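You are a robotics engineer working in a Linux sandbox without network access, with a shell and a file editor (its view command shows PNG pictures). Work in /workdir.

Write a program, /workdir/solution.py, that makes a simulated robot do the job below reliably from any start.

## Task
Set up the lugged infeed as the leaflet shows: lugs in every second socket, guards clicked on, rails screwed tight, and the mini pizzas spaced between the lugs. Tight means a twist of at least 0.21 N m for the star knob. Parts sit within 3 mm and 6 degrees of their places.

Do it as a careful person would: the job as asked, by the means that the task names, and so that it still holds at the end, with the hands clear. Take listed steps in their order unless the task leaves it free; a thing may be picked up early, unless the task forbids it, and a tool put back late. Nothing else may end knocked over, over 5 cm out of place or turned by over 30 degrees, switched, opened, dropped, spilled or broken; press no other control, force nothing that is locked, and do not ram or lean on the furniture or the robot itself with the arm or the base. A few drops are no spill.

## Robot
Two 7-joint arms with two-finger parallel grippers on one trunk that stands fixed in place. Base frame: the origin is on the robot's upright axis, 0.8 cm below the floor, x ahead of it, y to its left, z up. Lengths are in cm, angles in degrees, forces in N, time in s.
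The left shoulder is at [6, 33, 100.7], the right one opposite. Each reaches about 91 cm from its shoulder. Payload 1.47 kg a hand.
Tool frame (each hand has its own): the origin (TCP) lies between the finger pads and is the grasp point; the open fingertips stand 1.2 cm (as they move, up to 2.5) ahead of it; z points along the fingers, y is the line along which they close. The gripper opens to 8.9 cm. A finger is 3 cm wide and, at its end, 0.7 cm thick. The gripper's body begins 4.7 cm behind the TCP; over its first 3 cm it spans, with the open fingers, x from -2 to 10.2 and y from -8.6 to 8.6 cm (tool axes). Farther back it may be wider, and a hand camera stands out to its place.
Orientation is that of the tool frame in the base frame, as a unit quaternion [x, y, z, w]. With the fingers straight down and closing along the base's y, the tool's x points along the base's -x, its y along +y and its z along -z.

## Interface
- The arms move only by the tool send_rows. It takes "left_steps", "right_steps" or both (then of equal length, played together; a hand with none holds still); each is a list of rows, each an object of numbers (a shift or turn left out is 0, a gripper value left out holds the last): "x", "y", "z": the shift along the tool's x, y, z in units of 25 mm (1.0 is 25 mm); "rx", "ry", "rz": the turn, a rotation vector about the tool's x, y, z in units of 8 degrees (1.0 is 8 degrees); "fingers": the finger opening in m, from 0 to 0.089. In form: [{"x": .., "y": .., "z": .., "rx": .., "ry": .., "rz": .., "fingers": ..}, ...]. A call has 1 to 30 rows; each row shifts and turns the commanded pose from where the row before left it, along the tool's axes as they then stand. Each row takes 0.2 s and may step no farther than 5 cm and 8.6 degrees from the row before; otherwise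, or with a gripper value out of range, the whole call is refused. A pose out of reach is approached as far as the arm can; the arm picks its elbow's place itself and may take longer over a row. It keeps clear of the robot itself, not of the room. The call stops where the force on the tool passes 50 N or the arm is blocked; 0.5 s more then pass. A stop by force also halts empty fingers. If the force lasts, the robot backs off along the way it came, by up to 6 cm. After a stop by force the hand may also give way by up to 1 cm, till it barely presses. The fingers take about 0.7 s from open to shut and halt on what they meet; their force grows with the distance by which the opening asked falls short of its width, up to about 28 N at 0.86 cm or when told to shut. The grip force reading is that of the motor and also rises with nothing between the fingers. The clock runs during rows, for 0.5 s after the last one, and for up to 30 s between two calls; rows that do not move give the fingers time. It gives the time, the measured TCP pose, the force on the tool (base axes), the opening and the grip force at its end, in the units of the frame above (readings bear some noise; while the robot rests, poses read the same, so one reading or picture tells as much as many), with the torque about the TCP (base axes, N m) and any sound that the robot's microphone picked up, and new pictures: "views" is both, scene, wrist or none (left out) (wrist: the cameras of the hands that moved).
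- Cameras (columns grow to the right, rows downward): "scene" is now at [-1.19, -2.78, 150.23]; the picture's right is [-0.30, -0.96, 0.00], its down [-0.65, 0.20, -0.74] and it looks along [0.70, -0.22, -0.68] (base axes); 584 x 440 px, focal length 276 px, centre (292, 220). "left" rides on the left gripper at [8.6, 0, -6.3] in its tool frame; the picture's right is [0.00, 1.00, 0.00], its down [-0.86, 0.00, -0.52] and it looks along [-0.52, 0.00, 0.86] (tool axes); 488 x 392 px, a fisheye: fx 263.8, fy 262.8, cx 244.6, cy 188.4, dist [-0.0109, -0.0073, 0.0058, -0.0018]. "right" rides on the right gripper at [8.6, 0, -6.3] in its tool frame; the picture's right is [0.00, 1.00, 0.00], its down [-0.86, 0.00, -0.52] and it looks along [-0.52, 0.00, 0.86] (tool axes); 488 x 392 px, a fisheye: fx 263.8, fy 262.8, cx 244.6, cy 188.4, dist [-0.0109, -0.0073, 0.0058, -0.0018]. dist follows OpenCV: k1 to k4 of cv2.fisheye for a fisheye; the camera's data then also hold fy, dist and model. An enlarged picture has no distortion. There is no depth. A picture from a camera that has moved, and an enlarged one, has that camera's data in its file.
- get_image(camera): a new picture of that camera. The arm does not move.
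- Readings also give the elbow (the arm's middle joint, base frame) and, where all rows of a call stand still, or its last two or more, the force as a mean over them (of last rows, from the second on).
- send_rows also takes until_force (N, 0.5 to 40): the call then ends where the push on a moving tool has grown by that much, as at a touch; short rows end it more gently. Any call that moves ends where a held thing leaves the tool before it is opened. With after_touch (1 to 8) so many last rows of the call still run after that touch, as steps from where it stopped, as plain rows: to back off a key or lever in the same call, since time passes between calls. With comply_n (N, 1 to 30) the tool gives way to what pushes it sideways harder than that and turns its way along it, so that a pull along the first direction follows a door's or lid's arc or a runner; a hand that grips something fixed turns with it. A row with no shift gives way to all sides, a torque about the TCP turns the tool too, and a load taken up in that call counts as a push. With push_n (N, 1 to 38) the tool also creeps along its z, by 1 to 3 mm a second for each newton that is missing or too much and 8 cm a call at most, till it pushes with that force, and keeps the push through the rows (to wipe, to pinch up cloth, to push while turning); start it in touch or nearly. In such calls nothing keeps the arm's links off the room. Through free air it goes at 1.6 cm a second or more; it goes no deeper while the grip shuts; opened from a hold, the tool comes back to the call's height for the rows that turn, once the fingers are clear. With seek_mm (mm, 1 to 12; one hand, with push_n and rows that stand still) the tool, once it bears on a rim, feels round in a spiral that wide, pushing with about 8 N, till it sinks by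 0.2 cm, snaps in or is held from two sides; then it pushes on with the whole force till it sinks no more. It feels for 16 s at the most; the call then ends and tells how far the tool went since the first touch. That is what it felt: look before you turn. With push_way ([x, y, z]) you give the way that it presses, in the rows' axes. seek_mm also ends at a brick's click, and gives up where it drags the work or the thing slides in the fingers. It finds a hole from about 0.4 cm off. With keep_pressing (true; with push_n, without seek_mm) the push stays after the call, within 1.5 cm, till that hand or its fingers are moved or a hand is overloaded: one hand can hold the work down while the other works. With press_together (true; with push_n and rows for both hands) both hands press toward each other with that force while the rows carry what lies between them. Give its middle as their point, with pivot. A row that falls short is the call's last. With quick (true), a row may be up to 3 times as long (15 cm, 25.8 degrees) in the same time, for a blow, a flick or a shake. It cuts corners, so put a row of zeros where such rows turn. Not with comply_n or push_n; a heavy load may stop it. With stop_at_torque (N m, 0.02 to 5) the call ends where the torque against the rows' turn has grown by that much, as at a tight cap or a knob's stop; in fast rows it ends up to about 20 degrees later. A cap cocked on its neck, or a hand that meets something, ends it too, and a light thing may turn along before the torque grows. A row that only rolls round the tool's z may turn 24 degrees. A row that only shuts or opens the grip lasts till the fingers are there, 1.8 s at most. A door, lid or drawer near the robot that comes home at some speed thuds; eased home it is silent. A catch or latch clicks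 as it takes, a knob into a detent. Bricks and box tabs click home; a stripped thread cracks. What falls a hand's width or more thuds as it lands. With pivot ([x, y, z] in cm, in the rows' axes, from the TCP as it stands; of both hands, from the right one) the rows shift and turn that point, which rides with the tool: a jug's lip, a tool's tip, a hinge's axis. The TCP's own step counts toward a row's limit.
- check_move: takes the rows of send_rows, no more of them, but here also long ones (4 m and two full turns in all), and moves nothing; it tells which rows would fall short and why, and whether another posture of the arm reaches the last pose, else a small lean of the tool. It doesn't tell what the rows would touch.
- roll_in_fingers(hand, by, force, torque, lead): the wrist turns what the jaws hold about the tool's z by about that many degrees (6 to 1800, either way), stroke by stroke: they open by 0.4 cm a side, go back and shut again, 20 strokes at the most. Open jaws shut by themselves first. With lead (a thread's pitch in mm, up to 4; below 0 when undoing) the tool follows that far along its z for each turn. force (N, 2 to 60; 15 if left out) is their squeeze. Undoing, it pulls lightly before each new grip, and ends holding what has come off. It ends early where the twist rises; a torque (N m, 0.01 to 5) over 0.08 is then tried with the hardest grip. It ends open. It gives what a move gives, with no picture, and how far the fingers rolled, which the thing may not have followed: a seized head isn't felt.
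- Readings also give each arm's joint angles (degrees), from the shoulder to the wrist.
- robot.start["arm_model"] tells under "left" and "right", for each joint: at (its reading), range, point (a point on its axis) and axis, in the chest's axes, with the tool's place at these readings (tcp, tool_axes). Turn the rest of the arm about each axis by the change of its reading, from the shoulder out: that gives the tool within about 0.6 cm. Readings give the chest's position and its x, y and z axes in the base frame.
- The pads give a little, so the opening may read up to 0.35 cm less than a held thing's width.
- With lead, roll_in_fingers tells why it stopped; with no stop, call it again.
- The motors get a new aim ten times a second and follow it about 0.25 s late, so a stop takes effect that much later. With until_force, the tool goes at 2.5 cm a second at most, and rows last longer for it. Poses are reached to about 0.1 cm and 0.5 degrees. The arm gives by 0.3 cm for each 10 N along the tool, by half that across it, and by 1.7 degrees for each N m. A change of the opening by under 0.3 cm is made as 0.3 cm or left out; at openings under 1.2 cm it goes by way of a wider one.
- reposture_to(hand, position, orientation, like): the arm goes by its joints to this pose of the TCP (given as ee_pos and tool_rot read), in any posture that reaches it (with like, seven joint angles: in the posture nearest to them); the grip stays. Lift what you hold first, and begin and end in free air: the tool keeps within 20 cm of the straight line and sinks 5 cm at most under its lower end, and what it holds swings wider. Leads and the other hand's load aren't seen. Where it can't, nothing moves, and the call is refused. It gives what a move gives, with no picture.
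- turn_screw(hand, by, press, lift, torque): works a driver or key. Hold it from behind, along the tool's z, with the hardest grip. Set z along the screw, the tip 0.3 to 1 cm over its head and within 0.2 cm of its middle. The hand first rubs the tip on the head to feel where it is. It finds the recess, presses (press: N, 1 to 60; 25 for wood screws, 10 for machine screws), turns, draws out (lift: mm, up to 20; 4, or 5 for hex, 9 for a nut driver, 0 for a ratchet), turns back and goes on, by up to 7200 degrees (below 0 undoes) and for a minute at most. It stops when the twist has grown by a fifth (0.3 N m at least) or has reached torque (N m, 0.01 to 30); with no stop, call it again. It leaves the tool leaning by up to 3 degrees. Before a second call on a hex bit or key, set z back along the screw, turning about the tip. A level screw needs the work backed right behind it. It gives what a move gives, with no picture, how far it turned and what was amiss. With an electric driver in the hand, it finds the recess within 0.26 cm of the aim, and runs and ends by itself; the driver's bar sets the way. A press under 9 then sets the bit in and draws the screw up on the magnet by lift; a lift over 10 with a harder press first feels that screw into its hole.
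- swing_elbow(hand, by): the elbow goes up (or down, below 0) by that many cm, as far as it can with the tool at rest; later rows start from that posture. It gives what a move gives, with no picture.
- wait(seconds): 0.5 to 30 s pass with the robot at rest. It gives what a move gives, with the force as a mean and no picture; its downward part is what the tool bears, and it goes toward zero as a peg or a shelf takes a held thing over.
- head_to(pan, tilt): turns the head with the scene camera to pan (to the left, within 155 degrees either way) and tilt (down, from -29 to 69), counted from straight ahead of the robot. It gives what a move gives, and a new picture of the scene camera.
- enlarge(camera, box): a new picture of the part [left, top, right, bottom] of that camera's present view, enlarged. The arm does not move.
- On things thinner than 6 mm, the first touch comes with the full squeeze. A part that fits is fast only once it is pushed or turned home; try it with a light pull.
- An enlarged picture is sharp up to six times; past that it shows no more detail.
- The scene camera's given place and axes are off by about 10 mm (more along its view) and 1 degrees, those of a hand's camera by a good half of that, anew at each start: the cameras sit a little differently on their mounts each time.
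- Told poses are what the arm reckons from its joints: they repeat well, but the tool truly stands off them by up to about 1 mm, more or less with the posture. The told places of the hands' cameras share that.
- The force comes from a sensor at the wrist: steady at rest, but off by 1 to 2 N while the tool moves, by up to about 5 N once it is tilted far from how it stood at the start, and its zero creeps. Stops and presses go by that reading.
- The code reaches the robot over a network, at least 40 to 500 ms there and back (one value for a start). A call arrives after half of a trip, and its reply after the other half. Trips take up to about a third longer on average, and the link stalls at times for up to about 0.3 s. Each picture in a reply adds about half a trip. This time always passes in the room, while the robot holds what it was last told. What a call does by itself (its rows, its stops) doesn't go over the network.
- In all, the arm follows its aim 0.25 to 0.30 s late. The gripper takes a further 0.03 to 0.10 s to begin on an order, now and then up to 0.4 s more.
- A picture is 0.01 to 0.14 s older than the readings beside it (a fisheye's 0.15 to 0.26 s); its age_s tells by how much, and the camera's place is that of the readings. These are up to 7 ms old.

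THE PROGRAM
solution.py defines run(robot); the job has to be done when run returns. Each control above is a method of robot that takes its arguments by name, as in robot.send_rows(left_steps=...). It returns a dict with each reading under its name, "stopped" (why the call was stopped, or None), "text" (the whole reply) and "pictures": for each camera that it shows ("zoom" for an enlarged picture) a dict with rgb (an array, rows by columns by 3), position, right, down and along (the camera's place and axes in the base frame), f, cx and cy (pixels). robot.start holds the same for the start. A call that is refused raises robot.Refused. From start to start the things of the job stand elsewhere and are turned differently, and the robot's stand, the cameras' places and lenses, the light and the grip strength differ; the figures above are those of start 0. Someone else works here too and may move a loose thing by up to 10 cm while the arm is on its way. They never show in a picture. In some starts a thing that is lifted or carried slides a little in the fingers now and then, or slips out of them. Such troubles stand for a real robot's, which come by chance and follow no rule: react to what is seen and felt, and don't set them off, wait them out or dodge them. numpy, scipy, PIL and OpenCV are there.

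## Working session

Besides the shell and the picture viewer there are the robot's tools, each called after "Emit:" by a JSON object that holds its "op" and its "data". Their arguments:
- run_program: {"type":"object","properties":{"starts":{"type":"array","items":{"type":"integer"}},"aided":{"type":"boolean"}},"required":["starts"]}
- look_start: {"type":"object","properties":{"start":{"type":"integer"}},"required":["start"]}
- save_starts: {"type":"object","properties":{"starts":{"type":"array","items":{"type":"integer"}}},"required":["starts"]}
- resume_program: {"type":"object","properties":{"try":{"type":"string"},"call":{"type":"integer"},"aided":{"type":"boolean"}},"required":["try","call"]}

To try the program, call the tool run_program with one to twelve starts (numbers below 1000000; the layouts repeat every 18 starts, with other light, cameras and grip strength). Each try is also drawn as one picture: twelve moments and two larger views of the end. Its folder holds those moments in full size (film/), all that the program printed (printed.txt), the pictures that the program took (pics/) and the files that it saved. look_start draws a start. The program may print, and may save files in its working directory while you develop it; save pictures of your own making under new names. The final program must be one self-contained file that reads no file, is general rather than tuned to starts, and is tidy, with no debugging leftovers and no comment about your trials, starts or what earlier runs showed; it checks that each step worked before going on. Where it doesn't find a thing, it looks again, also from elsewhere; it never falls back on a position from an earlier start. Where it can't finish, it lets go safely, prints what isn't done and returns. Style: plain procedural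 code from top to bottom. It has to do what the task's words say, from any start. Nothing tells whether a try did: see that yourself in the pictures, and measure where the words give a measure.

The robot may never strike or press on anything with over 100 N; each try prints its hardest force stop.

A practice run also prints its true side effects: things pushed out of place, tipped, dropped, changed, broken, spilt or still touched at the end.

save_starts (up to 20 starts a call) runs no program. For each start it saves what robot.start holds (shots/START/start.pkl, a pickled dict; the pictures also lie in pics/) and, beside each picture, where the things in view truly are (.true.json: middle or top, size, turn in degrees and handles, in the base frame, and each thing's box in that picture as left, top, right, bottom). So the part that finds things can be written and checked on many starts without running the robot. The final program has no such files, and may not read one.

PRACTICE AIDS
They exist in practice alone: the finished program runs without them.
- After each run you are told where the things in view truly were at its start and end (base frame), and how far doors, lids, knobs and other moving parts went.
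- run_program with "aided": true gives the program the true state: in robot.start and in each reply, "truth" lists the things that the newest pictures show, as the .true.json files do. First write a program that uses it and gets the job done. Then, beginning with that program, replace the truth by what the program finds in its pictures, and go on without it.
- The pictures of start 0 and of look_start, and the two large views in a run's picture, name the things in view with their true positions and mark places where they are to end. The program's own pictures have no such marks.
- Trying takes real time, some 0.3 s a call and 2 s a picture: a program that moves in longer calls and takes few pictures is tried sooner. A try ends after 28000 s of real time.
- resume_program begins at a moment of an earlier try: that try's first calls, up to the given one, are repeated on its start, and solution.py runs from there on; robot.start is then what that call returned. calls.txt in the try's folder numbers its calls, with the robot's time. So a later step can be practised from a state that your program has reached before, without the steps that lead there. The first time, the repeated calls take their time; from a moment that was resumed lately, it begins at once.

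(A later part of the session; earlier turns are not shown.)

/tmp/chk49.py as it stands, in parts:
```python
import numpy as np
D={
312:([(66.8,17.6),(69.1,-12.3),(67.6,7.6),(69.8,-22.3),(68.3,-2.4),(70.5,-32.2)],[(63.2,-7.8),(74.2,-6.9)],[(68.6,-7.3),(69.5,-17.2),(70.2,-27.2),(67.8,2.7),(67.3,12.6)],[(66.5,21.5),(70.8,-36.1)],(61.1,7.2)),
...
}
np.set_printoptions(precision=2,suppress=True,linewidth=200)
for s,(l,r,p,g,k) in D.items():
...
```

Emit:
{"op": "run_program", "data": {"starts": [324,325,326,327,328,329,330,331,332,333,334,335]}}

```text
start 324: the program ran to its end; ended at 2255 s after 1294 calls; force stops 0; side effects: none; picture: runs/064_start324/film.png
truly, at the start (base frame, cm): pusher lug middle [61.8, 25.0, 77.5], turned -96.0 degrees; pusher lug middle [61.2, 20.0, 77.5], turned -96.0 degrees; pusher lug middle [66.2, 24.5, 77.5], turned -96.0 degrees; pusher lug middle [65.7, 19.5, 77.5], turned -96.0 degrees; pusher lug middle [70.7, 24.0, 77.5], turned -96.0 degrees; pusher lug middle [70.2, 19.0, 77.5], turned -96.0 degrees; guide rail middle [84.9, 6.4, 75.3], turned -88.0 degrees; guide rail middle [80.2, -40.2, 75.3], turned -96.0 degrees; pepperoni mini pizza middle [52.5, -55.2, 76.2], turned -105.0 degrees; spinach mini pizza middle [65.8, -67.2, 76.2], turned -55.0 degrees; pepperoni mini pizza middle [50.3, -62.9, 76.2], turned -5.0 degrees; spinach mini pizza middle [60.2, -57.3, 76.2], turned 45.0 degrees; pepperoni mini pizza middle [67.9, -59.4, 76.2], turned 95.0 degrees; sprocket guard middle [53.6, 5.3, 75.6], turned -97.0 degrees; sprocket guard middle [50.5, -31.0, 75.6], turned -33.0 degrees; star knob middle [54.0, -18.4, 75.9], turned -90.0 degrees
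truly, at the end (base frame, cm): pusher lug middle [68.4, 7.2, 80.2], turned -96.0 degrees; pusher lug middle [65.1, -22.7, 80.2], turned -96.0 degrees; pusher lug middle [67.3, -2.8, 80.2], turned -97.0 degrees; pusher lug middle [64.0, -32.6, 80.2], turned -96.0 degrees; pusher lug middle [66.2, -12.7, 80.2], turned -96.0 degrees; pusher lug middle [63.0, -42.6, 80.2], turned -96.0 degrees; guide rail middle [60.1, -17.1, 80.3], turned -97.0 degrees; guide rail middle [71.3, -18.3, 80.3], turned 84.0 degrees; pepperoni mini pizza middle [67.8, 2.3, 80.4], turned -85.0 degrees; spinach mini pizza middle [64.7, -27.6, 80.4], turned -25.0 degrees; pepperoni mini pizza middle [63.5, -37.5, 80.4], turned 25.0 degrees; spinach mini pizza middle [66.7, -7.8, 80.4], turned 60.0 degrees; pepperoni mini pizza middle [65.7, -17.6, 80.4], turned 110.0 degrees; sprocket guard middle [68.8, 11.0, 80.6], turned -96.0 degrees; sprocket guard middle [62.6, -46.4, 80.6], turned -96.0 degrees; star knob middle [70.5, -33.3, 81.4], turned -30.0 degrees
Trying again, since the part is not in the fingers.
Trying again, since the part is not in the fingers.
The infeed is set up.

start 325: the program ran to its end; ended at 2068 s after 1244 calls; force stops 0; side effects: none; picture: runs/064_start325/film.png
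truly, at the start (base frame, cm): pusher lug middle [58.9, 36.3, 77.2], turned -91.0 degrees; pusher lug middle [58.8, 31.3, 77.2], turned -91.0 degrees; pusher lug middle [63.4, 36.3, 77.2], turned -91.0 degrees; pusher lug middle [63.3, 31.3, 77.2], turned -91.0 degrees; pusher lug middle [67.9, 36.2, 77.2], turned -91.0 degrees; pusher lug middle [67.8, 31.2, 77.2], turned -91.0 degrees; guide rail middle [82.2, 22.4, 75.0], turned -99.0 degrees; guide rail middle [83.6, -33.1, 75.0], turned -89.0 degrees; pepperoni mini pizza middle [57.1, -46.5, 75.9], turned -90.0 degrees; spinach mini pizza middle [73.1, -54.6, 75.9], turned -40.0 degrees; pepperoni mini pizza middle [57.1, -54.5, 75.9], turned 10.0 degrees; spinach mini pizza middle [65.1, -46.6, 75.9], turned 60.0 degrees; pepperoni mini pizza middle [73.1, -46.6, 75.9], turned 110.0 degrees; sprocket guard middle [54.8, 14.0, 75.3], turned -85.0 degrees; sprocket guard middle [51.8, -26.8, 75.3], turned -88.0 degrees; star knob middle [55.3, 24.2, 75.6], turned 88.0 degrees
truly, at the end (base frame, cm): pusher lug middle [67.2, 19.2, 79.9], turned -91.0 degrees; pusher lug middle [66.9, -10.8, 79.9], turned -90.0 degrees; pusher lug middle [67.1, 9.2, 79.9], turned -91.0 degrees; pusher lug middle [66.8, -20.8, 79.9], turned -90.0 degrees; pusher lug middle [67.0, -0.8, 79.9], turned -91.0 degrees; pusher lug middle [66.7, -30.8, 79.9], turned -91.0 degrees; guide rail middle [61.3, -5.6, 80.0], turned -91.0 degrees; guide rail middle [72.6, -5.9, 80.0], turned 90.0 degrees; pepperoni mini pizza middle [67.0, -5.7, 80.1], turned -76.0 degrees; spinach mini pizza middle [66.8, -15.8, 80.1], turned -26.0 degrees; pepperoni mini pizza middle [66.7, -25.9, 80.1], turned 25.0 degrees; spinach mini pizza middle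 [67.0, 4.2, 80.1], turned 76.0 degrees; pepperoni mini pizza middle [67.3, 14.2, 80.1], turned -161.0 degrees; sprocket guard middle [67.3, 23.1, 80.3], turned 89.0 degrees; sprocket guard middle [66.7, -34.7, 80.3], turned 89.0 degrees; star knob middle [60.6, 9.3, 81.1], turned 118.0 degrees
Trying again, since the knob is not where it was.
The infeed is set up.

start 326: the program ran to its end; ended at 1962 s after 1206 calls; force stops 0; side effects: none; picture: runs/064_start326/film.png
truly, at the start (base frame, cm): pusher lug middle [57.8, 41.1, 76.7], turned -87.0 degrees; pusher lug middle [58.0, 36.1, 76.7], turned -87.0 degrees; pusher lug middle [62.3, 41.3, 76.7], turned -87.0 degrees; pusher lug middle [62.5, 36.3, 76.7], turned -87.0 degrees; pusher lug middle [66.7, 41.6, 76.7], turned -87.0 degrees; pusher lug middle [67.0, 36.6, 76.7], turned -87.0 degrees; guide rail middle [81.5, 28.2, 74.6], turned -78.0 degrees; guide rail middle [88.1, -20.7, 74.6], turned -88.0 degrees; pepperoni mini pizza middle [61.6, -42.8, 75.4], turned -90.0 degrees; spinach mini pizza middle [77.6, -50.8, 75.4], turned -40.0 degrees; pepperoni mini pizza middle [61.6, -50.8, 75.4], turned 10.0 degrees; spinach mini pizza middle [69.6, -42.8, 75.4], turned 60.0 degrees; pepperoni mini pizza middle [77.6, -42.8, 75.4], turned 110.0 degrees; sprocket guard middle [55.0, 17.1, 74.8], turned -70.0 degrees; sprocket guard middle [57.5, -15.2, 74.8], turned -84.0 degrees; star knob middle [51.7, 26.8, 75.1], turned -160.0 degrees
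truly, at the end (base frame, cm): pusher lug middle [67.2, 24.6, 79.4], turned -87.0 degrees; pusher lug middle [68.8, -5.4, 79.4], turned -87.0 degrees; pusher lug middle [67.7, 14.6, 79.4], turned -87.0 degrees; pusher lug middle [69.4, -15.4, 79.4], turned -87.0 degrees; pusher lug middle [68.3, 4.6, 79.4], turned -87.0 degrees; pusher lug middle [69.9, -25.3, 79.4], turned -87.0 degrees; guide rail middle [62.9, -0.8, 79.5], turned -87.0 degrees; guide rail middle [74.2, -0.1, 79.5], turned 93.0 degrees; pepperoni mini pizza middle [67.5, 19.6, 79.6], turned -1.0 degrees; spinach mini pizza middle [69.0, -10.3, 79.6], turned -25.0 degrees; pepperoni mini pizza middle [69.6, -20.3, 79.6], turned 25.0 degrees; spinach mini pizza middle [68.0, 9.6, 79.6], turned 76.0 degrees; pepperoni mini pizza middle [68.5, -0.5, 79.6], turned 125.0 degrees; sprocket guard middle [67.0, 28.4, 79.8], turned -87.0 degrees; sprocket guard middle [70.1, -29.3, 79.8], turned 93.0 degrees; star knob middle [74.2, 14.9, 80.6], turned -115.0 degrees
The infeed is set up.

start 327: the program ran to its end; ended at 2060 s after 1243 calls; force stops 0; side effects: none; picture: runs/064_start327/film.png
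truly, at the start (base frame, cm): pusher lug middle [63.4, 30.7, 76.2], turned -96.0 degrees; pusher lug middle [62.8, 25.7, 76.2], turned -96.0 degrees; pusher lug middle [67.9, 30.2, 76.2], turned -96.0 degrees; pusher lug middle [67.3, 25.2, 76.2], turned -96.0 degrees; pusher lug middle [72.3, 29.7, 76.2], turned -96.0 degrees; pusher lug middle [71.8, 24.7, 76.2], turned -96.0 degrees; guide rail middle [86.8, 9.8, 74.1], turned -91.0 degrees; guide rail middle [79.7, -41.2, 74.1], turned -103.0 degrees; pepperoni mini pizza middle [50.5, -50.2, 75.0], turned -35.0 degrees; spinach mini pizza middle [66.4, -61.6, 75.0], turned -46.0 degrees; pepperoni mini pizza middle [50.5, -60.0, 75.0], turned 4.0 degrees; spinach mini pizza middle [59.2, -52.8, 75.0], turned 54.0 degrees; pepperoni mini pizza middle [67.2, -53.6, 75.0], turned 104.0 degrees; sprocket guard middle [54.3, 8.6, 74.3], turned -117.0 degrees; sprocket guard middle [52.1, -23.0, 74.3], turned -16.0 degrees; star knob middle [56.9, 20.2, 74.6], turned 141.0 degrees
truly, at the end (base frame, cm): pusher lug middle [69.9, 12.9, 78.9], turned -96.0 degrees; pusher lug middle [66.5, -17.0, 78.9], turned -97.0 degrees; pusher lug middle [68.8, 2.9, 78.9], turned -96.0 degrees; pusher lug middle [65.4, -26.9, 78.9], turned -96.0 degrees; pusher lug middle [67.6, -7.0, 78.9], turned -96.0 degrees; pusher lug middle [64.3, -36.8, 78.9], turned -96.0 degrees; guide rail middle [61.5, -11.4, 79.1], turned -96.0 degrees; guide rail middle [72.7, -12.6, 79.1], turned 84.0 degrees; pepperoni mini pizza middle [69.5, 7.9, 79.2], turned -19.0 degrees; spinach mini pizza middle [65.9, -21.9, 79.2], turned -34.0 degrees; pepperoni mini pizza middle [64.9, -31.8, 79.2], turned 34.0 degrees; spinach mini pizza middle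 [68.3, -2.1, 79.2], turned 82.0 degrees; pepperoni mini pizza middle [67.1, -12.0, 79.2], turned 119.0 degrees; sprocket guard middle [70.3, 16.7, 79.3], turned -96.0 degrees; sprocket guard middle [63.8, -40.7, 79.3], turned -96.0 degrees; star knob middle [62.3, 3.6, 80.1], turned 172.0 degrees
Trying again, since the knob is not where it was.
Trying again, since the part is not in the fingers.
The infeed is set up.

start 328: the program ran to its end; ended at 2495 s after 1355 calls; force stops 0; side effects: none; picture: runs/064_start328/film.png
truly, at the start (base frame, cm): pusher lug middle [59.4, 37.9, 77.7], turned -90.0 degrees; pusher lug middle [59.4, 32.9, 77.7], turned -90.0 degrees; pusher lug middle [63.9, 37.9, 77.7], turned -90.0 degrees; pusher lug middle [63.9, 32.9, 77.7], turned -90.0 degrees; pusher lug middle [68.4, 37.9, 77.7], turned -90.0 degrees; pusher lug middle [68.4, 32.9, 77.7], turned -90.0 degrees; guide rail middle [87.4, 21.5, 75.6], turned -90.0 degrees; guide rail middle [85.6, -30.0, 75.6], turned -86.0 degrees; pepperoni mini pizza middle [54.4, -39.5, 76.5], turned 128.0 degrees; spinach mini pizza middle [70.6, -52.2, 76.5], turned -53.0 degrees; pepperoni mini pizza middle [55.0, -48.6, 76.5], turned -3.0 degrees; spinach mini pizza middle [63.3, -42.1, 76.5], turned 173.0 degrees; pepperoni mini pizza middle [72.4, -44.4, 76.5], turned 97.0 degrees; sprocket guard middle [55.3, 13.5, 75.8], turned -76.0 degrees; sprocket guard middle [52.4, -26.0, 75.8], turned -98.0 degrees; star knob middle [53.7, 6.7, 76.2], turned 35.0 degrees
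truly, at the end (base frame, cm): pusher lug middle [67.9, 20.8, 80.4], turned -90.0 degrees; pusher lug middle [67.8, -9.1, 80.4], turned -90.0 degrees; pusher lug middle [67.9, 10.9, 80.4], turned -90.0 degrees; pusher lug middle [67.9, -19.1, 80.4], turned -90.0 degrees; pusher lug middle [67.9, 0.9, 80.4], turned -90.0 degrees; pusher lug middle [67.9, -29.1, 80.4], turned -90.0 degrees; guide rail middle [62.3, -4.1, 80.6], turned -90.0 degrees; guide rail middle [73.5, -4.1, 80.6], turned 90.0 degrees; pepperoni mini pizza middle [67.9, 15.8, 80.7], turned -142.0 degrees; spinach mini pizza middle [67.9, -14.1, 80.7], turned -38.0 degrees; pepperoni mini pizza middle [67.9, -24.2, 80.7], turned 11.0 degrees; spinach mini pizza middle [67.9, 5.8, 80.7], turned -172.0 degrees; pepperoni mini pizza middle [67.9, -4.1, 80.7], turned 112.0 degrees; sprocket guard middle [67.9, 24.8, 80.8], turned -90.0 degrees; sprocket guard middle [67.9, -33.0, 80.8], turned 90.0 degrees; star knob middle [74.4, 10.9, 81.7], turned 106.0 degrees
The infeed is set up.

start 329: the program ran to its end; ended at 1926 s after 1174 calls; force stops 0; side effects: none; picture: runs/064_start329/film.png
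truly, at the start (base frame, cm): pusher lug middle [56.7, 48.0, 76.3], turned -88.0 degrees; pusher lug middle [56.9, 43.0, 76.3], turned -88.0 degrees; pusher lug middle [61.2, 48.2, 76.3], turned -88.0 degrees; pusher lug middle [61.4, 43.2, 76.3], turned -88.0 degrees; pusher lug middle [65.7, 48.3, 76.3], turned -88.0 degrees; pusher lug middle [65.9, 43.3, 76.3], turned -88.0 degrees; guide rail middle [80.8, 32.9, 74.2], turned -81.0 degrees; guide rail middle [82.1, -19.4, 74.2], turned -88.0 degrees; pepperoni mini pizza middle [56.8, -33.4, 75.0], turned -102.0 degrees; spinach mini pizza middle [70.8, -44.4, 75.0], turned -52.0 degrees; pepperoni mini pizza middle [55.2, -41.2, 75.0], turned -2.0 degrees; spinach mini pizza middle [64.6, -35.0, 75.0], turned 48.0 degrees; pepperoni mini pizza middle [72.5, -36.6, 75.0], turned 98.0 degrees; sprocket guard middle [52.1, 21.5, 74.4], turned -59.0 degrees; sprocket guard middle [52.7, -11.3, 74.4], turned -45.0 degrees; star knob middle [55.0, 2.3, 74.7], turned -67.0 degrees
truly, at the end (base frame, cm): pusher lug middle [65.8, 31.3, 79.0], turned -88.0 degrees; pusher lug middle [66.7, 1.3, 79.0], turned -88.0 degrees; pusher lug middle [66.1, 21.3, 79.0], turned -88.0 degrees; pusher lug middle [67.0, -8.7, 79.0], turned -88.0 degrees; pusher lug middle [66.4, 11.3, 79.0], turned -88.0 degrees; pusher lug middle [67.3, -18.7, 79.0], turned -88.0 degrees; guide rail middle [72.2, 6.6, 79.1], turned 92.0 degrees; guide rail middle [60.9, 6.2, 79.1], turned -88.0 degrees; pepperoni mini pizza middle [66.0, 26.3, 79.2], turned -27.0 degrees; spinach mini pizza middle [66.9, -3.6, 79.2], turned -36.0 degrees; pepperoni mini pizza middle [67.2, -13.7, 79.2], turned 13.0 degrees; spinach mini pizza middle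 [66.3, 16.3, 79.2], turned 125.0 degrees; pepperoni mini pizza middle [66.6, 6.3, 79.2], turned 99.0 degrees; sprocket guard middle [65.6, 35.2, 79.4], turned 92.0 degrees; sprocket guard middle [67.4, -22.6, 79.4], turned 92.0 degrees; star knob middle [73.5, -8.5, 80.2], turned -14.0 degrees
The infeed is set up.

start 330: the program ran to its end; ended at 2425 s after 1301 calls; force stops 0; side effects: none; picture: runs/064_start330/film.png
truly, at the start (base frame, cm): pusher lug middle [57.1, 33.9, 77.7], turned -86.0 degrees; pusher lug middle [57.4, 28.9, 77.7], turned -86.0 degrees; pusher lug middle [61.5, 34.3, 77.7], turned -86.0 degrees; pusher lug middle [61.9, 29.3, 77.7], turned -86.0 degrees; pusher lug middle [66.0, 34.6, 77.7], turned -86.0 degrees; pusher lug middle [66.4, 29.6, 77.7], turned -86.0 degrees; guide rail middle [83.8, 17.3, 75.5], turned -86.0 degrees; guide rail middle [86.6, -29.4, 75.5], turned -95.0 degrees; pepperoni mini pizza middle [58.0, -52.3, 76.4], turned -81.0 degrees; spinach mini pizza middle [76.6, -58.1, 76.4], turned 173.0 degrees; pepperoni mini pizza middle [59.3, -60.2, 76.4], turned 19.0 degrees; spinach mini pizza middle [65.9, -51.0, 76.4], turned 69.0 degrees; pepperoni mini pizza middle [73.8, -49.6, 76.4], turned 119.0 degrees; sprocket guard middle [55.7, 9.6, 75.8], turned -84.0 degrees; sprocket guard middle [56.3, -18.6, 75.8], turned -94.0 degrees; star knob middle [52.6, -3.8, 76.1], turned -152.0 degrees
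truly, at the end (base frame, cm): pusher lug middle [66.8, 17.6, 80.4], turned -86.0 degrees; pusher lug middle [69.0, -12.3, 80.4], turned -86.0 degrees; pusher lug middle [67.6, 7.6, 80.4], turned -86.0 degrees; pusher lug middle [69.8, -22.3, 80.4], turned -86.0 degrees; pusher lug middle [68.3, -2.3, 80.4], turned -86.0 degrees; pusher lug middle [70.6, -32.2, 80.4], turned -86.0 degrees; guide rail middle [63.0, -7.8, 80.5], turned -86.0 degrees; guide rail middle [74.2, -7.0, 80.5], turned 94.0 degrees; pepperoni mini pizza middle [68.8, -7.3, 80.6], turned -52.0 degrees; spinach mini pizza middle [69.5, -17.3, 80.6], turned -157.0 degrees; pepperoni mini pizza middle [70.2, -27.2, 80.6], turned 49.0 degrees; spinach mini pizza middle [67.9, 2.7, 80.6], turned 84.0 degrees; pepperoni mini pizza middle [67.2, 12.7, 80.6], turned 134.0 degrees; sprocket guard middle [66.5, 21.5, 80.8], turned -86.0 degrees; sprocket guard middle [70.8, -36.1, 80.8], turned -86.0 degrees; star knob middle [61.1, 7.2, 81.6], turned -55.0 degrees
Trying again, since the knob is not where it was.
The infeed is set up.

start 331: the program ran to its end; ended at 2375 s after 1234 calls; force stops 0; side effects: none; picture: runs/064_start331/film.png
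truly, at the start (base frame, cm): pusher lug middle [59.2, 31.6, 76.1], turned -93.0 degrees; pusher lug middle [58.9, 26.6, 76.1], turned -93.0 degrees; pusher lug middle [63.7, 31.4, 76.1], turned -93.0 degrees; pusher lug middle [63.4, 26.4, 76.1], turned -93.0 degrees; pusher lug middle [68.2, 31.2, 76.1], turned -93.0 degrees; pusher lug middle [67.9, 26.2, 76.1], turned -93.0 degrees; guide rail middle [83.8, 17.0, 74.0], turned -100.0 degrees; guide rail middle [79.6, -34.5, 74.0], turned -87.0 degrees; pepperoni mini pizza middle [51.6, -50.8, 74.9], turned -86.0 degrees; spinach mini pizza middle [68.1, -57.7, 74.9], turned -36.0 degrees; pepperoni mini pizza middle [52.1, -58.8, 74.9], turned 14.0 degrees; spinach mini pizza middle [59.6, -50.3, 74.9], turned 64.0 degrees; pepperoni mini pizza middle [67.6, -49.7, 74.9], turned 114.0 degrees; sprocket guard middle [51.3, 8.2, 74.2], turned -98.0 degrees; sprocket guard middle [51.8, -26.7, 74.2], turned -102.0 degrees; star knob middle [54.7, 1.1, 74.6], turned 167.0 degrees
truly, at the end (base frame, cm): pusher lug middle [66.9, 14.3, 78.8], turned -92.0 degrees; pusher lug middle [65.5, -15.7, 78.8], turned -93.0 degrees; pusher lug middle [66.4, 4.3, 78.8], turned -92.0 degrees; pusher lug middle [65.0, -25.7, 78.8], turned -93.0 degrees; pusher lug middle [66.0, -5.8, 78.8], turned -93.0 degrees; pusher lug middle [64.6, -35.7, 78.8], turned -93.0 degrees; guide rail middle [60.1, -10.4, 79.0], turned -93.0 degrees; guide rail middle [71.4, -10.9, 79.0], turned 87.0 degrees; pepperoni mini pizza middle [65.8, -10.7, 79.1], turned -71.0 degrees; spinach mini pizza middle [65.4, -20.7, 79.1], turned -18.0 degrees; pepperoni mini pizza middle [64.8, -30.7, 79.1], turned 46.0 degrees; spinach mini pizza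 middle [66.3, -0.7, 79.1], turned 78.0 degrees; pepperoni mini pizza middle [66.8, 9.2, 79.1], turned 129.0 degrees; sprocket guard middle [67.1, 18.1, 79.3], turned -93.0 degrees; sprocket guard middle [64.4, -39.6, 79.3], turned -93.0 degrees; star knob middle [72.9, 4.0, 80.1], turned 162.0 degrees
The infeed is set up.

start 332: the program ran to its end; ended at 2105 s after 1385 calls; force stops 0; side effects: none; picture: runs/064_start332/film.png
truly, at the start (base frame, cm): pusher lug middle [58.6, 39.3, 77.4], turned -91.0 degrees; pusher lug middle [58.6, 34.3, 77.4], turned -91.0 degrees; pusher lug middle [63.1, 39.2, 77.4], turned -91.0 degrees; pusher lug middle [63.1, 34.2, 77.4], turned -91.0 degrees; pusher lug middle [67.6, 39.2, 77.4], turned -91.0 degrees; pusher lug middle [67.6, 34.2, 77.4], turned -91.0 degrees; guide rail middle [82.4, 26.2, 75.3], turned -89.0 degrees; guide rail middle [85.7, -20.4, 75.3], turned -93.0 degrees; pepperoni mini pizza middle [51.8, -43.9, 76.2], turned 160.0 degrees; spinach mini pizza middle [68.9, -52.4, 76.2], turned -151.0 degrees; pepperoni mini pizza middle [53.6, -52.4, 76.2], turned 13.0 degrees; spinach mini pizza middle [61.3, -44.1, 76.2], turned 63.0 degrees; pepperoni mini pizza middle [69.3, -43.7, 76.2], turned 113.0 degrees; sprocket guard middle [54.9, 15.8, 75.5], turned 72.0 degrees; sprocket guard middle [53.3, -20.7, 75.5], turned -85.0 degrees; star knob middle [55.2, -11.7, 75.8], turned 173.0 degrees
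truly, at the end (base frame, cm): pusher lug middle [67.0, 22.2, 80.1], turned -91.0 degrees; pusher lug middle [66.7, -7.8, 80.1], turned -91.0 degrees; pusher lug middle [66.9, 12.2, 80.1], turned -90.0 degrees; pusher lug middle [66.6, -17.8, 80.1], turned -91.0 degrees; pusher lug middle [66.8, 2.2, 80.1], turned -91.0 degrees; pusher lug middle [66.5, -27.8, 80.1], turned -91.0 degrees; guide rail middle [61.1, -2.8, 80.3], turned -90.0 degrees; guide rail middle [72.3, -2.7, 80.3], turned 89.0 degrees; pepperoni mini pizza middle [66.8, -2.8, 80.4], turned 175.0 degrees; spinach mini pizza middle [66.6, -12.8, 80.4], turned -136.0 degrees; pepperoni mini pizza middle [66.6, -22.8, 80.4], turned 29.0 degrees; spinach mini pizza middle [67.0, 7.2, 80.4], turned 78.0 degrees; pepperoni mini pizza middle [67.0, 17.2, 80.4], turned -173.0 degrees; sprocket guard middle [67.0, 26.1, 80.5], turned -91.0 degrees; sprocket guard middle [66.5, -31.7, 80.5], turned -91.0 degrees; star knob middle [73.1, -17.9, 81.3], turned -129.0 degrees
The infeed is set up.

start 333: the program ran to its end; ended at 1999 s after 1235 calls; force stops 0; side effects: none; picture: runs/064_start333/film.png
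truly, at the start (base frame, cm): pusher lug middle [63.2, 35.2, 75.9], turned -95.0 degrees; pusher lug middle [62.8, 30.2, 75.9], turned -95.0 degrees; pusher lug middle [67.7, 34.8, 75.9], turned -95.0 degrees; pusher lug middle [67.3, 29.8, 75.9], turned -95.0 degrees; pusher lug middle [72.2, 34.4, 75.9], turned -95.0 degrees; pusher lug middle [71.7, 29.5, 75.9], turned -95.0 degrees; guide rail middle [85.2, 14.1, 73.8], turned -102.0 degrees; guide rail middle [82.0, -37.1, 73.8], turned -98.0 degrees; pepperoni mini pizza middle [54.0, -48.6, 74.7], turned -104.0 degrees; spinach mini pizza middle [67.6, -60.1, 74.7], turned -54.0 degrees; pepperoni mini pizza middle [52.1, -56.4, 74.7], turned -4.0 degrees; spinach mini pizza middle [61.7, -50.5, 74.7], turned 46.0 degrees; pepperoni mini pizza middle [69.5, -52.4, 74.7], turned 96.0 degrees; sprocket guard middle [54.8, 13.2, 74.0], turned -85.0 degrees; sprocket guard middle [52.5, -26.6, 74.0], turned -14.0 degrees; star knob middle [57.0, 34.5, 74.4], turned -152.0 degrees
truly, at the end (base frame, cm): pusher lug middle [70.2, 17.6, 78.6], turned -95.0 degrees; pusher lug middle [67.7, -12.3, 78.6], turned -95.0 degrees; pusher lug middle [69.4, 7.6, 78.6], turned -95.0 degrees; pusher lug middle [66.8, -22.3, 78.6], turned -95.0 degrees; pusher lug middle [68.6, -2.4, 78.6], turned -95.0 degrees; pusher lug middle [66.0, -32.3, 78.6], turned -94.0 degrees; guide rail middle [62.5, -6.9, 78.8], turned -95.0 degrees; guide rail middle [73.7, -7.9, 78.8], turned 85.0 degrees; pepperoni mini pizza middle [69.9, 12.6, 78.9], turned -23.0 degrees; spinach mini pizza middle [67.3, -17.2, 78.9], turned -39.0 degrees; pepperoni mini pizza middle [66.4, -27.3, 78.9], turned 11.0 degrees; spinach mini pizza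 middle [68.9, 2.6, 78.9], turned 61.0 degrees; pepperoni mini pizza middle [68.2, -7.3, 78.9], turned 115.0 degrees; sprocket guard middle [70.6, 21.4, 79.0], turned -95.0 degrees; sprocket guard middle [65.7, -36.2, 79.0], turned 85.0 degrees; star knob middle [62.9, 8.1, 79.9], turned -130.0 degrees
The infeed is set up.

start 334: the program ran to its end; ended at 2092 s after 1264 calls; force stops 0; side effects: none; picture: runs/064_start334/film.png
truly, at the start (base frame, cm): pusher lug middle [60.9, 43.8, 76.1], turned -92.0 degrees; pusher lug middle [60.7, 38.8, 76.1], turned -92.0 degrees; pusher lug middle [65.4, 43.6, 76.1], turned -92.0 degrees; pusher lug middle [65.2, 38.6, 76.1], turned -92.0 degrees; pusher lug middle [69.9, 43.5, 76.1], turned -92.0 degrees; pusher lug middle [69.7, 38.5, 76.1], turned -92.0 degrees; guide rail middle [87.1, 26.4, 74.0], turned -93.0 degrees; guide rail middle [85.7, -26.0, 74.0], turned -96.0 degrees; pepperoni mini pizza middle [54.6, -37.2, 74.8], turned -101.0 degrees; spinach mini pizza middle [73.2, -46.9, 74.8], turned -40.0 degrees; pepperoni mini pizza middle [55.3, -47.4, 74.8], turned 166.0 degrees; spinach mini pizza middle [65.2, -38.9, 74.8], turned 60.0 degrees; pepperoni mini pizza middle [73.2, -38.9, 74.8], turned 110.0 degrees; sprocket guard middle [54.1, 19.4, 74.2], turned -111.0 degrees; sprocket guard middle [51.9, -15.5, 74.2], turned -86.0 degrees; star knob middle [56.3, -8.7, 74.5], turned -67.0 degrees
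truly, at the end (base frame, cm): pusher lug middle [68.7, 26.5, 78.8], turned -92.0 degrees; pusher lug middle [67.7, -3.5, 78.8], turned -92.0 degrees; pusher lug middle [68.4, 16.5, 78.8], turned -92.0 degrees; pusher lug middle [67.4, -13.5, 78.8], turned -92.0 degrees; pusher lug middle [68.0, 6.5, 78.8], turned -92.0 degrees; pusher lug middle [67.0, -23.5, 78.8], turned -92.0 degrees; guide rail middle [73.6, 1.4, 78.9], turned 88.0 degrees; guide rail middle [62.3, 1.8, 78.9], turned -92.0 degrees; pepperoni mini pizza middle [68.6, 21.6, 79.0], turned -27.0 degrees; spinach mini pizza middle [67.6, -8.4, 79.0], turned -25.0 degrees; pepperoni mini pizza middle [67.4, -18.5, 79.0], turned -179.0 degrees; spinach mini pizza middle [68.3, 11.5, 79.0], turned 135.0 degrees; pepperoni mini pizza middle [67.9, 1.4, 79.0], turned 110.0 degrees; sprocket guard middle [68.9, 30.4, 79.2], turned 88.0 degrees; sprocket guard middle [66.9, -27.4, 79.2], turned -92.0 degrees; star knob middle [73.8, -13.7, 80.0], turned -6.0 degrees
The infeed is set up.

start 335: the program ran to its end; ended at 1956 s after 1215 calls; force stops 0; side effects: none; picture: runs/064_start335/film.png
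truly, at the start (base frame, cm): pusher lug middle [61.3, 27.1, 76.1], turned -94.0 degrees; pusher lug middle [60.9, 22.1, 76.1], turned -94.0 degrees; pusher lug middle [65.8, 26.8, 76.1], turned -94.0 degrees; pusher lug middle [65.4, 21.8, 76.1], turned -94.0 degrees; pusher lug middle [70.3, 26.4, 76.1], turned -94.0 degrees; pusher lug middle [69.9, 21.4, 76.1], turned -94.0 degrees; guide rail middle [86.1, 6.6, 74.0], turned -97.0 degrees; guide rail middle [81.2, -38.9, 74.0], turned -89.0 degrees; pepperoni mini pizza middle [51.4, -55.0, 74.9], turned -89.0 degrees; spinach mini pizza middle [67.6, -62.6, 74.9], turned -39.0 degrees; pepperoni mini pizza middle [51.6, -63.0, 74.9], turned 11.0 degrees; spinach mini pizza middle [59.4, -54.8, 74.9], turned 61.0 degrees; pepperoni mini pizza middle [67.4, -54.6, 74.9], turned 111.0 degrees; sprocket guard middle [54.0, 3.1, 74.2], turned -89.0 degrees; sprocket guard middle [52.9, -26.7, 74.2], turned 40.0 degrees; star knob middle [54.3, 21.7, 74.5], turned 55.0 degrees
truly, at the end (base frame, cm): pusher lug middle [68.5, 9.5, 78.8], turned -94.0 degrees; pusher lug middle [66.2, -20.4, 78.8], turned -94.0 degrees; pusher lug middle [67.7, -0.5, 78.8], turned -94.0 degrees; pusher lug middle [65.4, -30.4, 78.8], turned -94.0 degrees; pusher lug middle [67.0, -10.4, 78.8], turned -94.0 degrees; pusher lug middle [64.7, -40.4, 78.8], turned -94.0 degrees; guide rail middle [61.0, -15.1, 79.0], turned -95.0 degrees; guide rail middle [72.1, -15.9, 79.0], turned 85.0 degrees; pepperoni mini pizza middle [66.6, -15.4, 79.1], turned -59.0 degrees; spinach mini pizza middle [65.8, -25.4, 79.1], turned -24.0 degrees; pepperoni mini pizza middle [65.0, -35.3, 79.1], turned 41.0 degrees; spinach mini pizza middle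 [67.4, -5.6, 79.1], turned 76.0 degrees; pepperoni mini pizza middle [68.1, 4.5, 79.1], turned 126.0 degrees; sprocket guard middle [68.8, 13.4, 79.2], turned -94.0 degrees; sprocket guard middle [64.3, -44.2, 79.2], turned -94.0 degrees; star knob middle [61.2, 0.0, 80.0], turned 110.0 degrees
Trying again, since the part is not in the fingers.
The infeed is set up.
```

```bash
cd /workdir && python - <<'E'
src=open('/tmp/chk49.py').read()
D='''D={
324:([(68.4,7.2),(65.1,-22.7),(67.3,-2.8),(64.0,-32.6),(66.2,-12.7),(63.0,-42.6)],[(60.1,-17.1),(71.3,-18.3)],[(67.8,2.3),(64.7,-27.6),(63.5,-37.5),(66.7,-7.8),(65.7,-17.6)],[(68.8,11.0),(62.6,-46.4)],(70.5,-33.3)),
325:([(67.2,19.2),(66.9,-10.8),(67.1,9.2),(66.8,-20.8),(67.0,-0.8),(66.7,-30.8)],[(61.3,-5.6),(72.6,-5.9)],[(67.0,-5.7),(66.8,-15.8),(66.7,-25.9),(67.0,4.2),(67.3,14.2)],[(67.3,23.1),(66.7,-34.7)],(60.6,9.3)),
326:([(67.2,24.6),(68.8,-5.4),(67.7,14.6),(69.4,-15.4),(68.3,4.6),(69.9,-25.3)],[(62.9,-0.8),(74.2,-0.1)],[(67.5,19.6),(69.0,-10.3),(69.6,-20.3),(68.0,9.6),(68.5,-0.5)],[(67.0,28.4),(70.1,-29.3)],(74.2,14.9)),
327:([(69.9,12.9),(66.5,-17.0),(68.8,2.9),(65.4,-26.9),(67.6,-7.0),(64.3,-36.8)],[(61.5,-11.4),(72.7,-12.6)],[(69.5,7.9),(65.9,-21.9),(64.9,-31.8),(68.3,-2.1),(67.1,-12.0)],[(70.3,16.7),(63.8,-40.7)],(62.3,3.6)),
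328:([(67.9,20.8),(67.8,-9.1),(67.9,10.9),(67.9,-19.1),(67.9,0.9),(67.9,-29.1)],[(62.3,-4.1),(73.5,-4.1)],[(67.9,15.8),(67.9,-14.1),(67.9,-24.2),(67.9,5.8),(67.9,-4.1)],[(67.9,24.8),(67.9,-33.0)],(74.4,10.9)),
329:([(65.8,31.3),(66.7,1.3),(66.1,21.3),(67.0,-8.7),(66.4,11.3),(67.3,-18.7)],[(72.2,6.6),(60.9,6.2)],[(66.0,26.3),(66.9,-3.6),(67.2,-13.7),(66.3,16.3),(66.6,6.3)],[(65.6,35.2),(67.4,-22.6)],(73.5,-8.5)),
330:([(66.8,17.6),(69.0,-12.3),(67.6,7.6),(69.8,-22.3),(68.3,-2.3),(70.6,-32.2)],[(63.0,-7.8),(74.2,-7.0)],[(68.8,-7.3),(69.5,-17.3),(70.2,-27.2),(67.9,2.7),(67.2,12.7)],[(66.5,21.5),(70.8,-36.1)],(61.1,7.2)),
331:([(66.9,14.3),(65.5,-15.7),(66.4,4.3),(65.0,-25.7),(66.0,-5.8),(64.6,-35.7)],[(60.1,-10.4),(71.4,-10.9)],[(65.8,-10.7),(65.4,-20.7),(64.8,-30.7),(66.3,-0.7),(66.8,9.2)],[(67.1,18.1),(64.4,-39.6)],(72.9,4.0)),
332:([(67.0,22.2),(66.7,-7.8),(66.9,12.2),(66.6,-17.8),(66.8,2.2),(66.5,-27.8)],[(61.1,-2.8),(72.3,-2.7)],[(66.8,-2.8),(66.6,-12.8),(66.6,-22.8),(67.0,7.2),(67.0,17.2)],[(67.0,26.1),(66.5,-31.7)],(73.1,-17.9)),
333:([(70.2,17.6),(67.7,-12.3),(69.4,7.6),(66.8,-22.3),(68.6,-2.4),(66.0,-32.3)],[(62.5,-6.9),(73.7,-7.9)],[(69.9,12.6),(67.3,-17.2),(66.4,-27.3),(68.9,2.6),(68.2,-7.3)],[(70.6,21.4),(65.7,-36.2)],(62.9,8.1)),
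334:([(68.7,26.5),(67.7,-3.5),(68.4,16.5),(67.4,-13.5),(68.0,6.5),(67.0,-23.5)],[(73.6,1.4),(62.3,1.8)],[(68.6,21.6),(67.6,-8.4),(67.4,-18.5),(68.3,11.5),(67.9,1.4)],[(68.9,30.4),(66.9,-27.4)],(73.8,-13.7)),
335:([(68.5,9.5),(66.2,-20.4),(67.7,-0.5),(65.4,-30.4),(67.0,-10.4),(64.7,-40.4)],[(61.0,-15.1),(72.1,-15.9)],[(66.6,-15.4),(65.8,-25.4),(65.0,-35.3),(67.4,-5.6),(68.1,4.5)],[(68.8,13.4),(64.3,-44.2)],(61.2,0.0)),
}
'''
exec('import numpy as np\n'+D+src[src.index('np.set_printoptions'):])
import glob,numpy as np
from PIL import Image,ImageDraw
W=Image.new('RGB',(1800,1440))
for i,s in enumerate(range(324,336)):
    f=sorted(glob.glob(f'runs/064_start{s}/film/11_*.png'))[0]
    im=Image.open(f).convert('RGB');a=np.array(im).astype(int)
    m=(a[...,0]>150)&(a[...,1]>120)&(a[...,2]<80)&(a[...,0]-a[...,1]<60)
    m[:130]=0;m[260:]=0;m[:,:150]=0;m[:,450:]=0
    ys,xs=np.nonzero(m);cx=(xs.min()+xs.max())//2+10;cy=int(np.median(ys))
    c=im.crop((cx-120,cy-72,cx+120,cy+72)).resize((600,360),Image.LANCZOS)
    ImageDraw.Draw(c).text((4,4),str(s),fill=(255,255,0))
    W.paste(c,((i%3)*600,(i//3)*360))
W.save('/tmp/ends64.png')
E
cat runs/049_*/printed.txt runs/064_*/printed.txt | sort | uniq -c; grep -l "not in the fingers" runs/049_*/printed.txt runs/064_*/printed.txt | wc -l; cmp solution.py runs/064_start335/solution.py && echo same; grep -n "open(\|pickle\|print(" solution.py; grep -n "^TIGHT\|SNUG" solution.py | head -3
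```

```text
324 lug 0.06 pizza [0.12 0.11 0.08 0.07 0.1 ] rails [ 0.01 -5.61 -0.01  5.66] guards [-28.87   0.01  28.86   0.04] knob [14.99  6.48]
325 lug 0.02 pizza [0.11 0.06 0.12 0.06 0.13] rails [-0.14 -5.66  0.04  5.64] guards [-28.9    0.04  28.9    0.03] knob [-15.03  -6.52]
326 lug 0.06 pizza [0.04 0.12 0.08 0.02 0.11] rails [ 0.09 -5.66  0.01  5.66] guards [-28.84   0.01  28.94  -0.02] knob [-14.97   6.47]
327 lug 0.05 pizza [0.18 0.06 0.09 0.11 0.03] rails [ 0.04 -5.61 -0.02  5.66] guards [-28.87  -0.02  28.9   -0.03] knob [-14.95  -6.5 ]
328 lug 0.09 pizza [0.09 0.02 0.09 0.09 0.02] rails [-0.01 -5.59 -0.01  5.61] guards [-28.91   0.01  28.89   0.02] knob [-15.01   6.51]
329 lug 0.03 pizza [0.07 0.11 0.05 0.07 0.06] rails [-0.13  5.67 -0.07 -5.64] guards [-28.92  -0.05  28.91  -0.02] knob [15.01  6.51]
330 lug 0.07 pizza [0.13 0.08 0.06 0.05 0.07] rails [ 0.06 -5.7   0.1   5.53] guards [-28.89  -0.01  28.87  -0.04] knob [-15.04  -6.47]
331 lug 0.08 pizza [0.07 0.13 0.01 0.1  0.14] rails [-0.06 -5.65 -0.09  5.66] guards [-28.86   0.02  28.91   0.01] knob [-15.04   6.47]
332 lug 0.02 pizza [0.05 0.06 0.04 0.16 0.06] rails [ 0.05 -5.65 -0.15  5.55] guards [-28.9   -0.02  28.9    0.02] knob [15.04  6.49]
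333 lug 0.07 pizza [0.09 0.13 0.03 0.07 0.1 ] rails [ 0.02 -5.64  0.06  5.6 ] guards [-28.87   0.03  28.94   0.03] knob [-14.96  -6.52]
334 lug 0.05 pizza [0.12 0.12 0.21 0.08 0.1 ] rails [-0.1   5.73 -0.11 -5.58] guards [-28.92   0.04  28.92   0.01] knob [14.99  6.44]
335 lug 0.07 pizza [0.04 0.01 0.07 0.16 0.02] rails [ 0.11 -5.58  0.05  5.55] guards [-28.91  -0.    28.86  -0.05] knob [-14.97  -6.55]
     24 The infeed is set up.
      1 Trying again, since the guard is not where it was.
      3 Trying again, since the knob is not where it was.
     12 Trying again, since the part is not in the fingers.
7
same
1638:    print(f"Trying again, since {trouble}.")
2073:        print("The infeed is set up.")
2075:        print(f"Stopped, since {trouble}. Not done: {', '.join(steps)}.")
34:SNUG, TIGHT = 0.24, 0.36
1515:    It is done when the twist reads TIGHT, or has read SNUG and the lobes push the pads apart.
1537:            if best > TIGHT or (best > SNUG and arm.opening > narrowest + 0.13):
```

View /tmp/ends64.png

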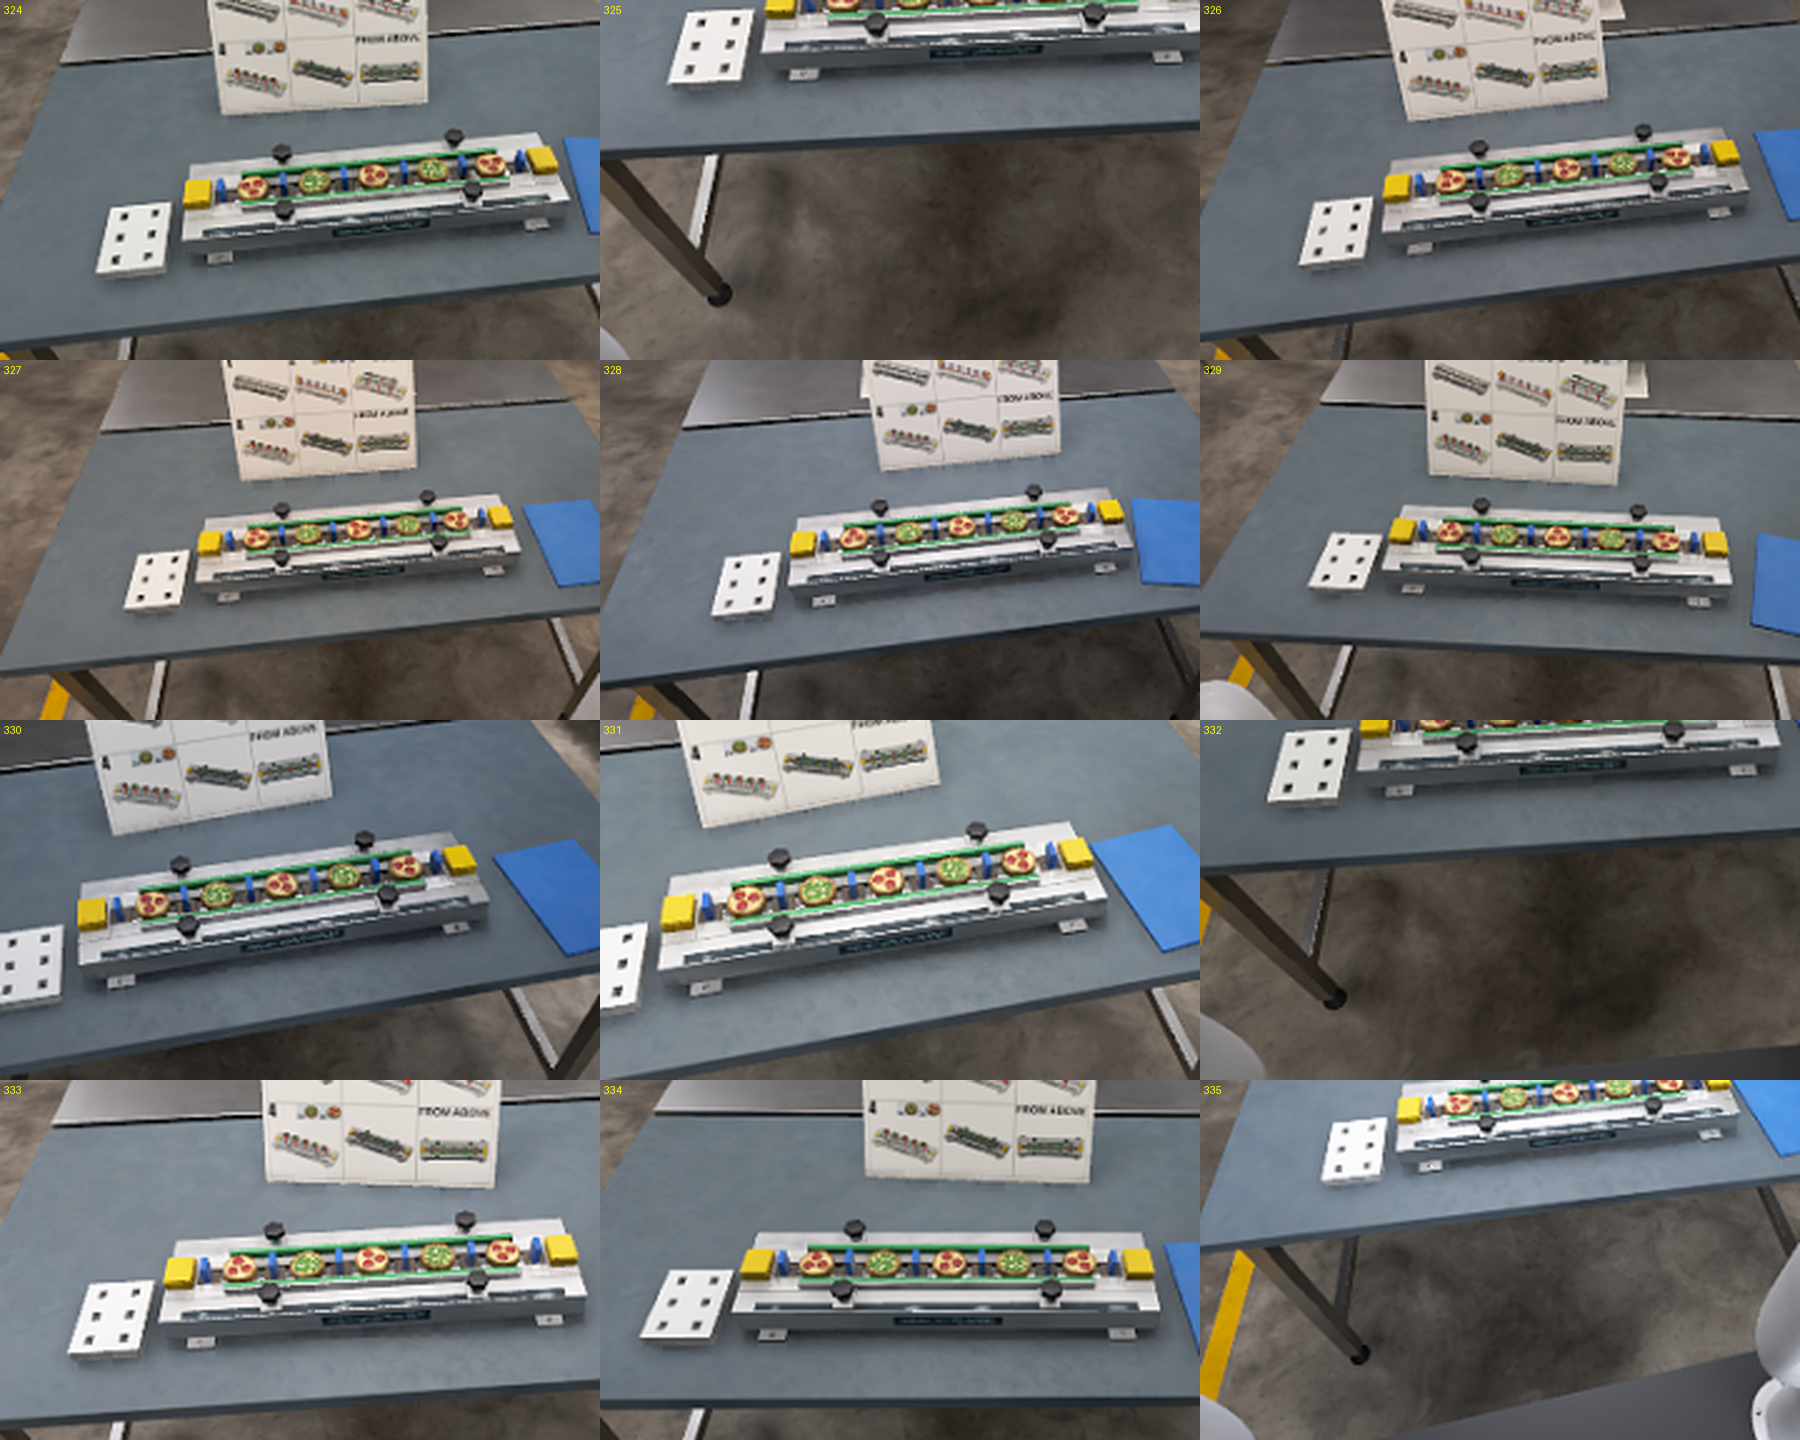

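```bash
cd /workdir && python - <<'E'
import glob
from PIL import Image,ImageDraw
W=Image.new('RGB',(1800,360))
for i,s in enumerate((325,332,335)):
    im=Image.open(glob.glob(f'runs/064_start{s}/film/11_*.png')[0]).convert('RGB')
    c=im.crop((130,90,430,270)).resize((600,360),Image.LANCZOS)
    ImageDraw.Draw(c).text((4,4),str(s),fill=(255,255,0)); W.paste(c,(i*600,0))
W.save('/tmp/ends64b.png')
E
```

```text
(no output)
```

View /tmp/ends64b.png

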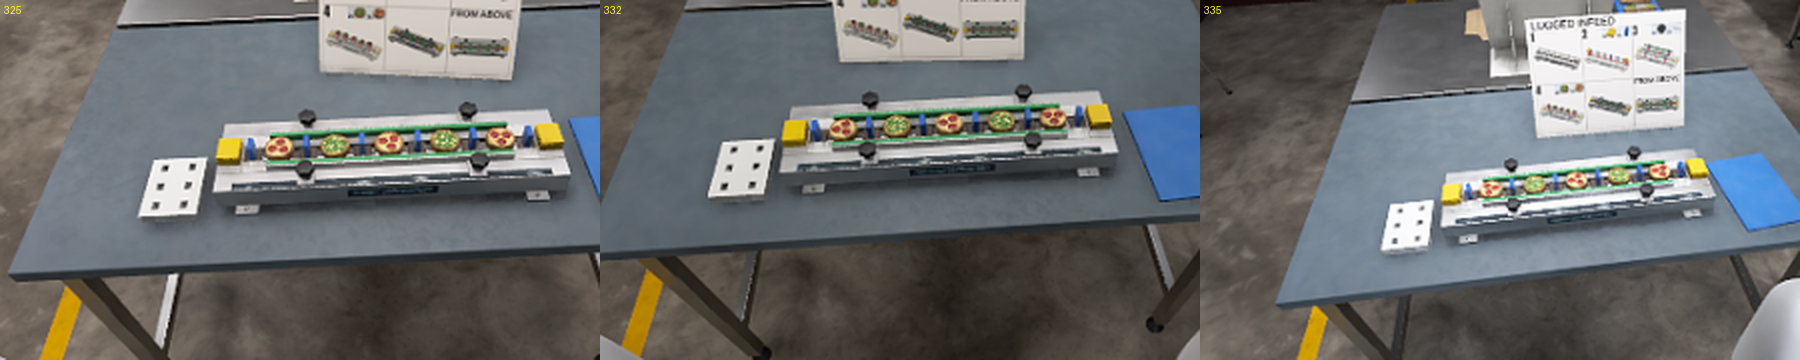

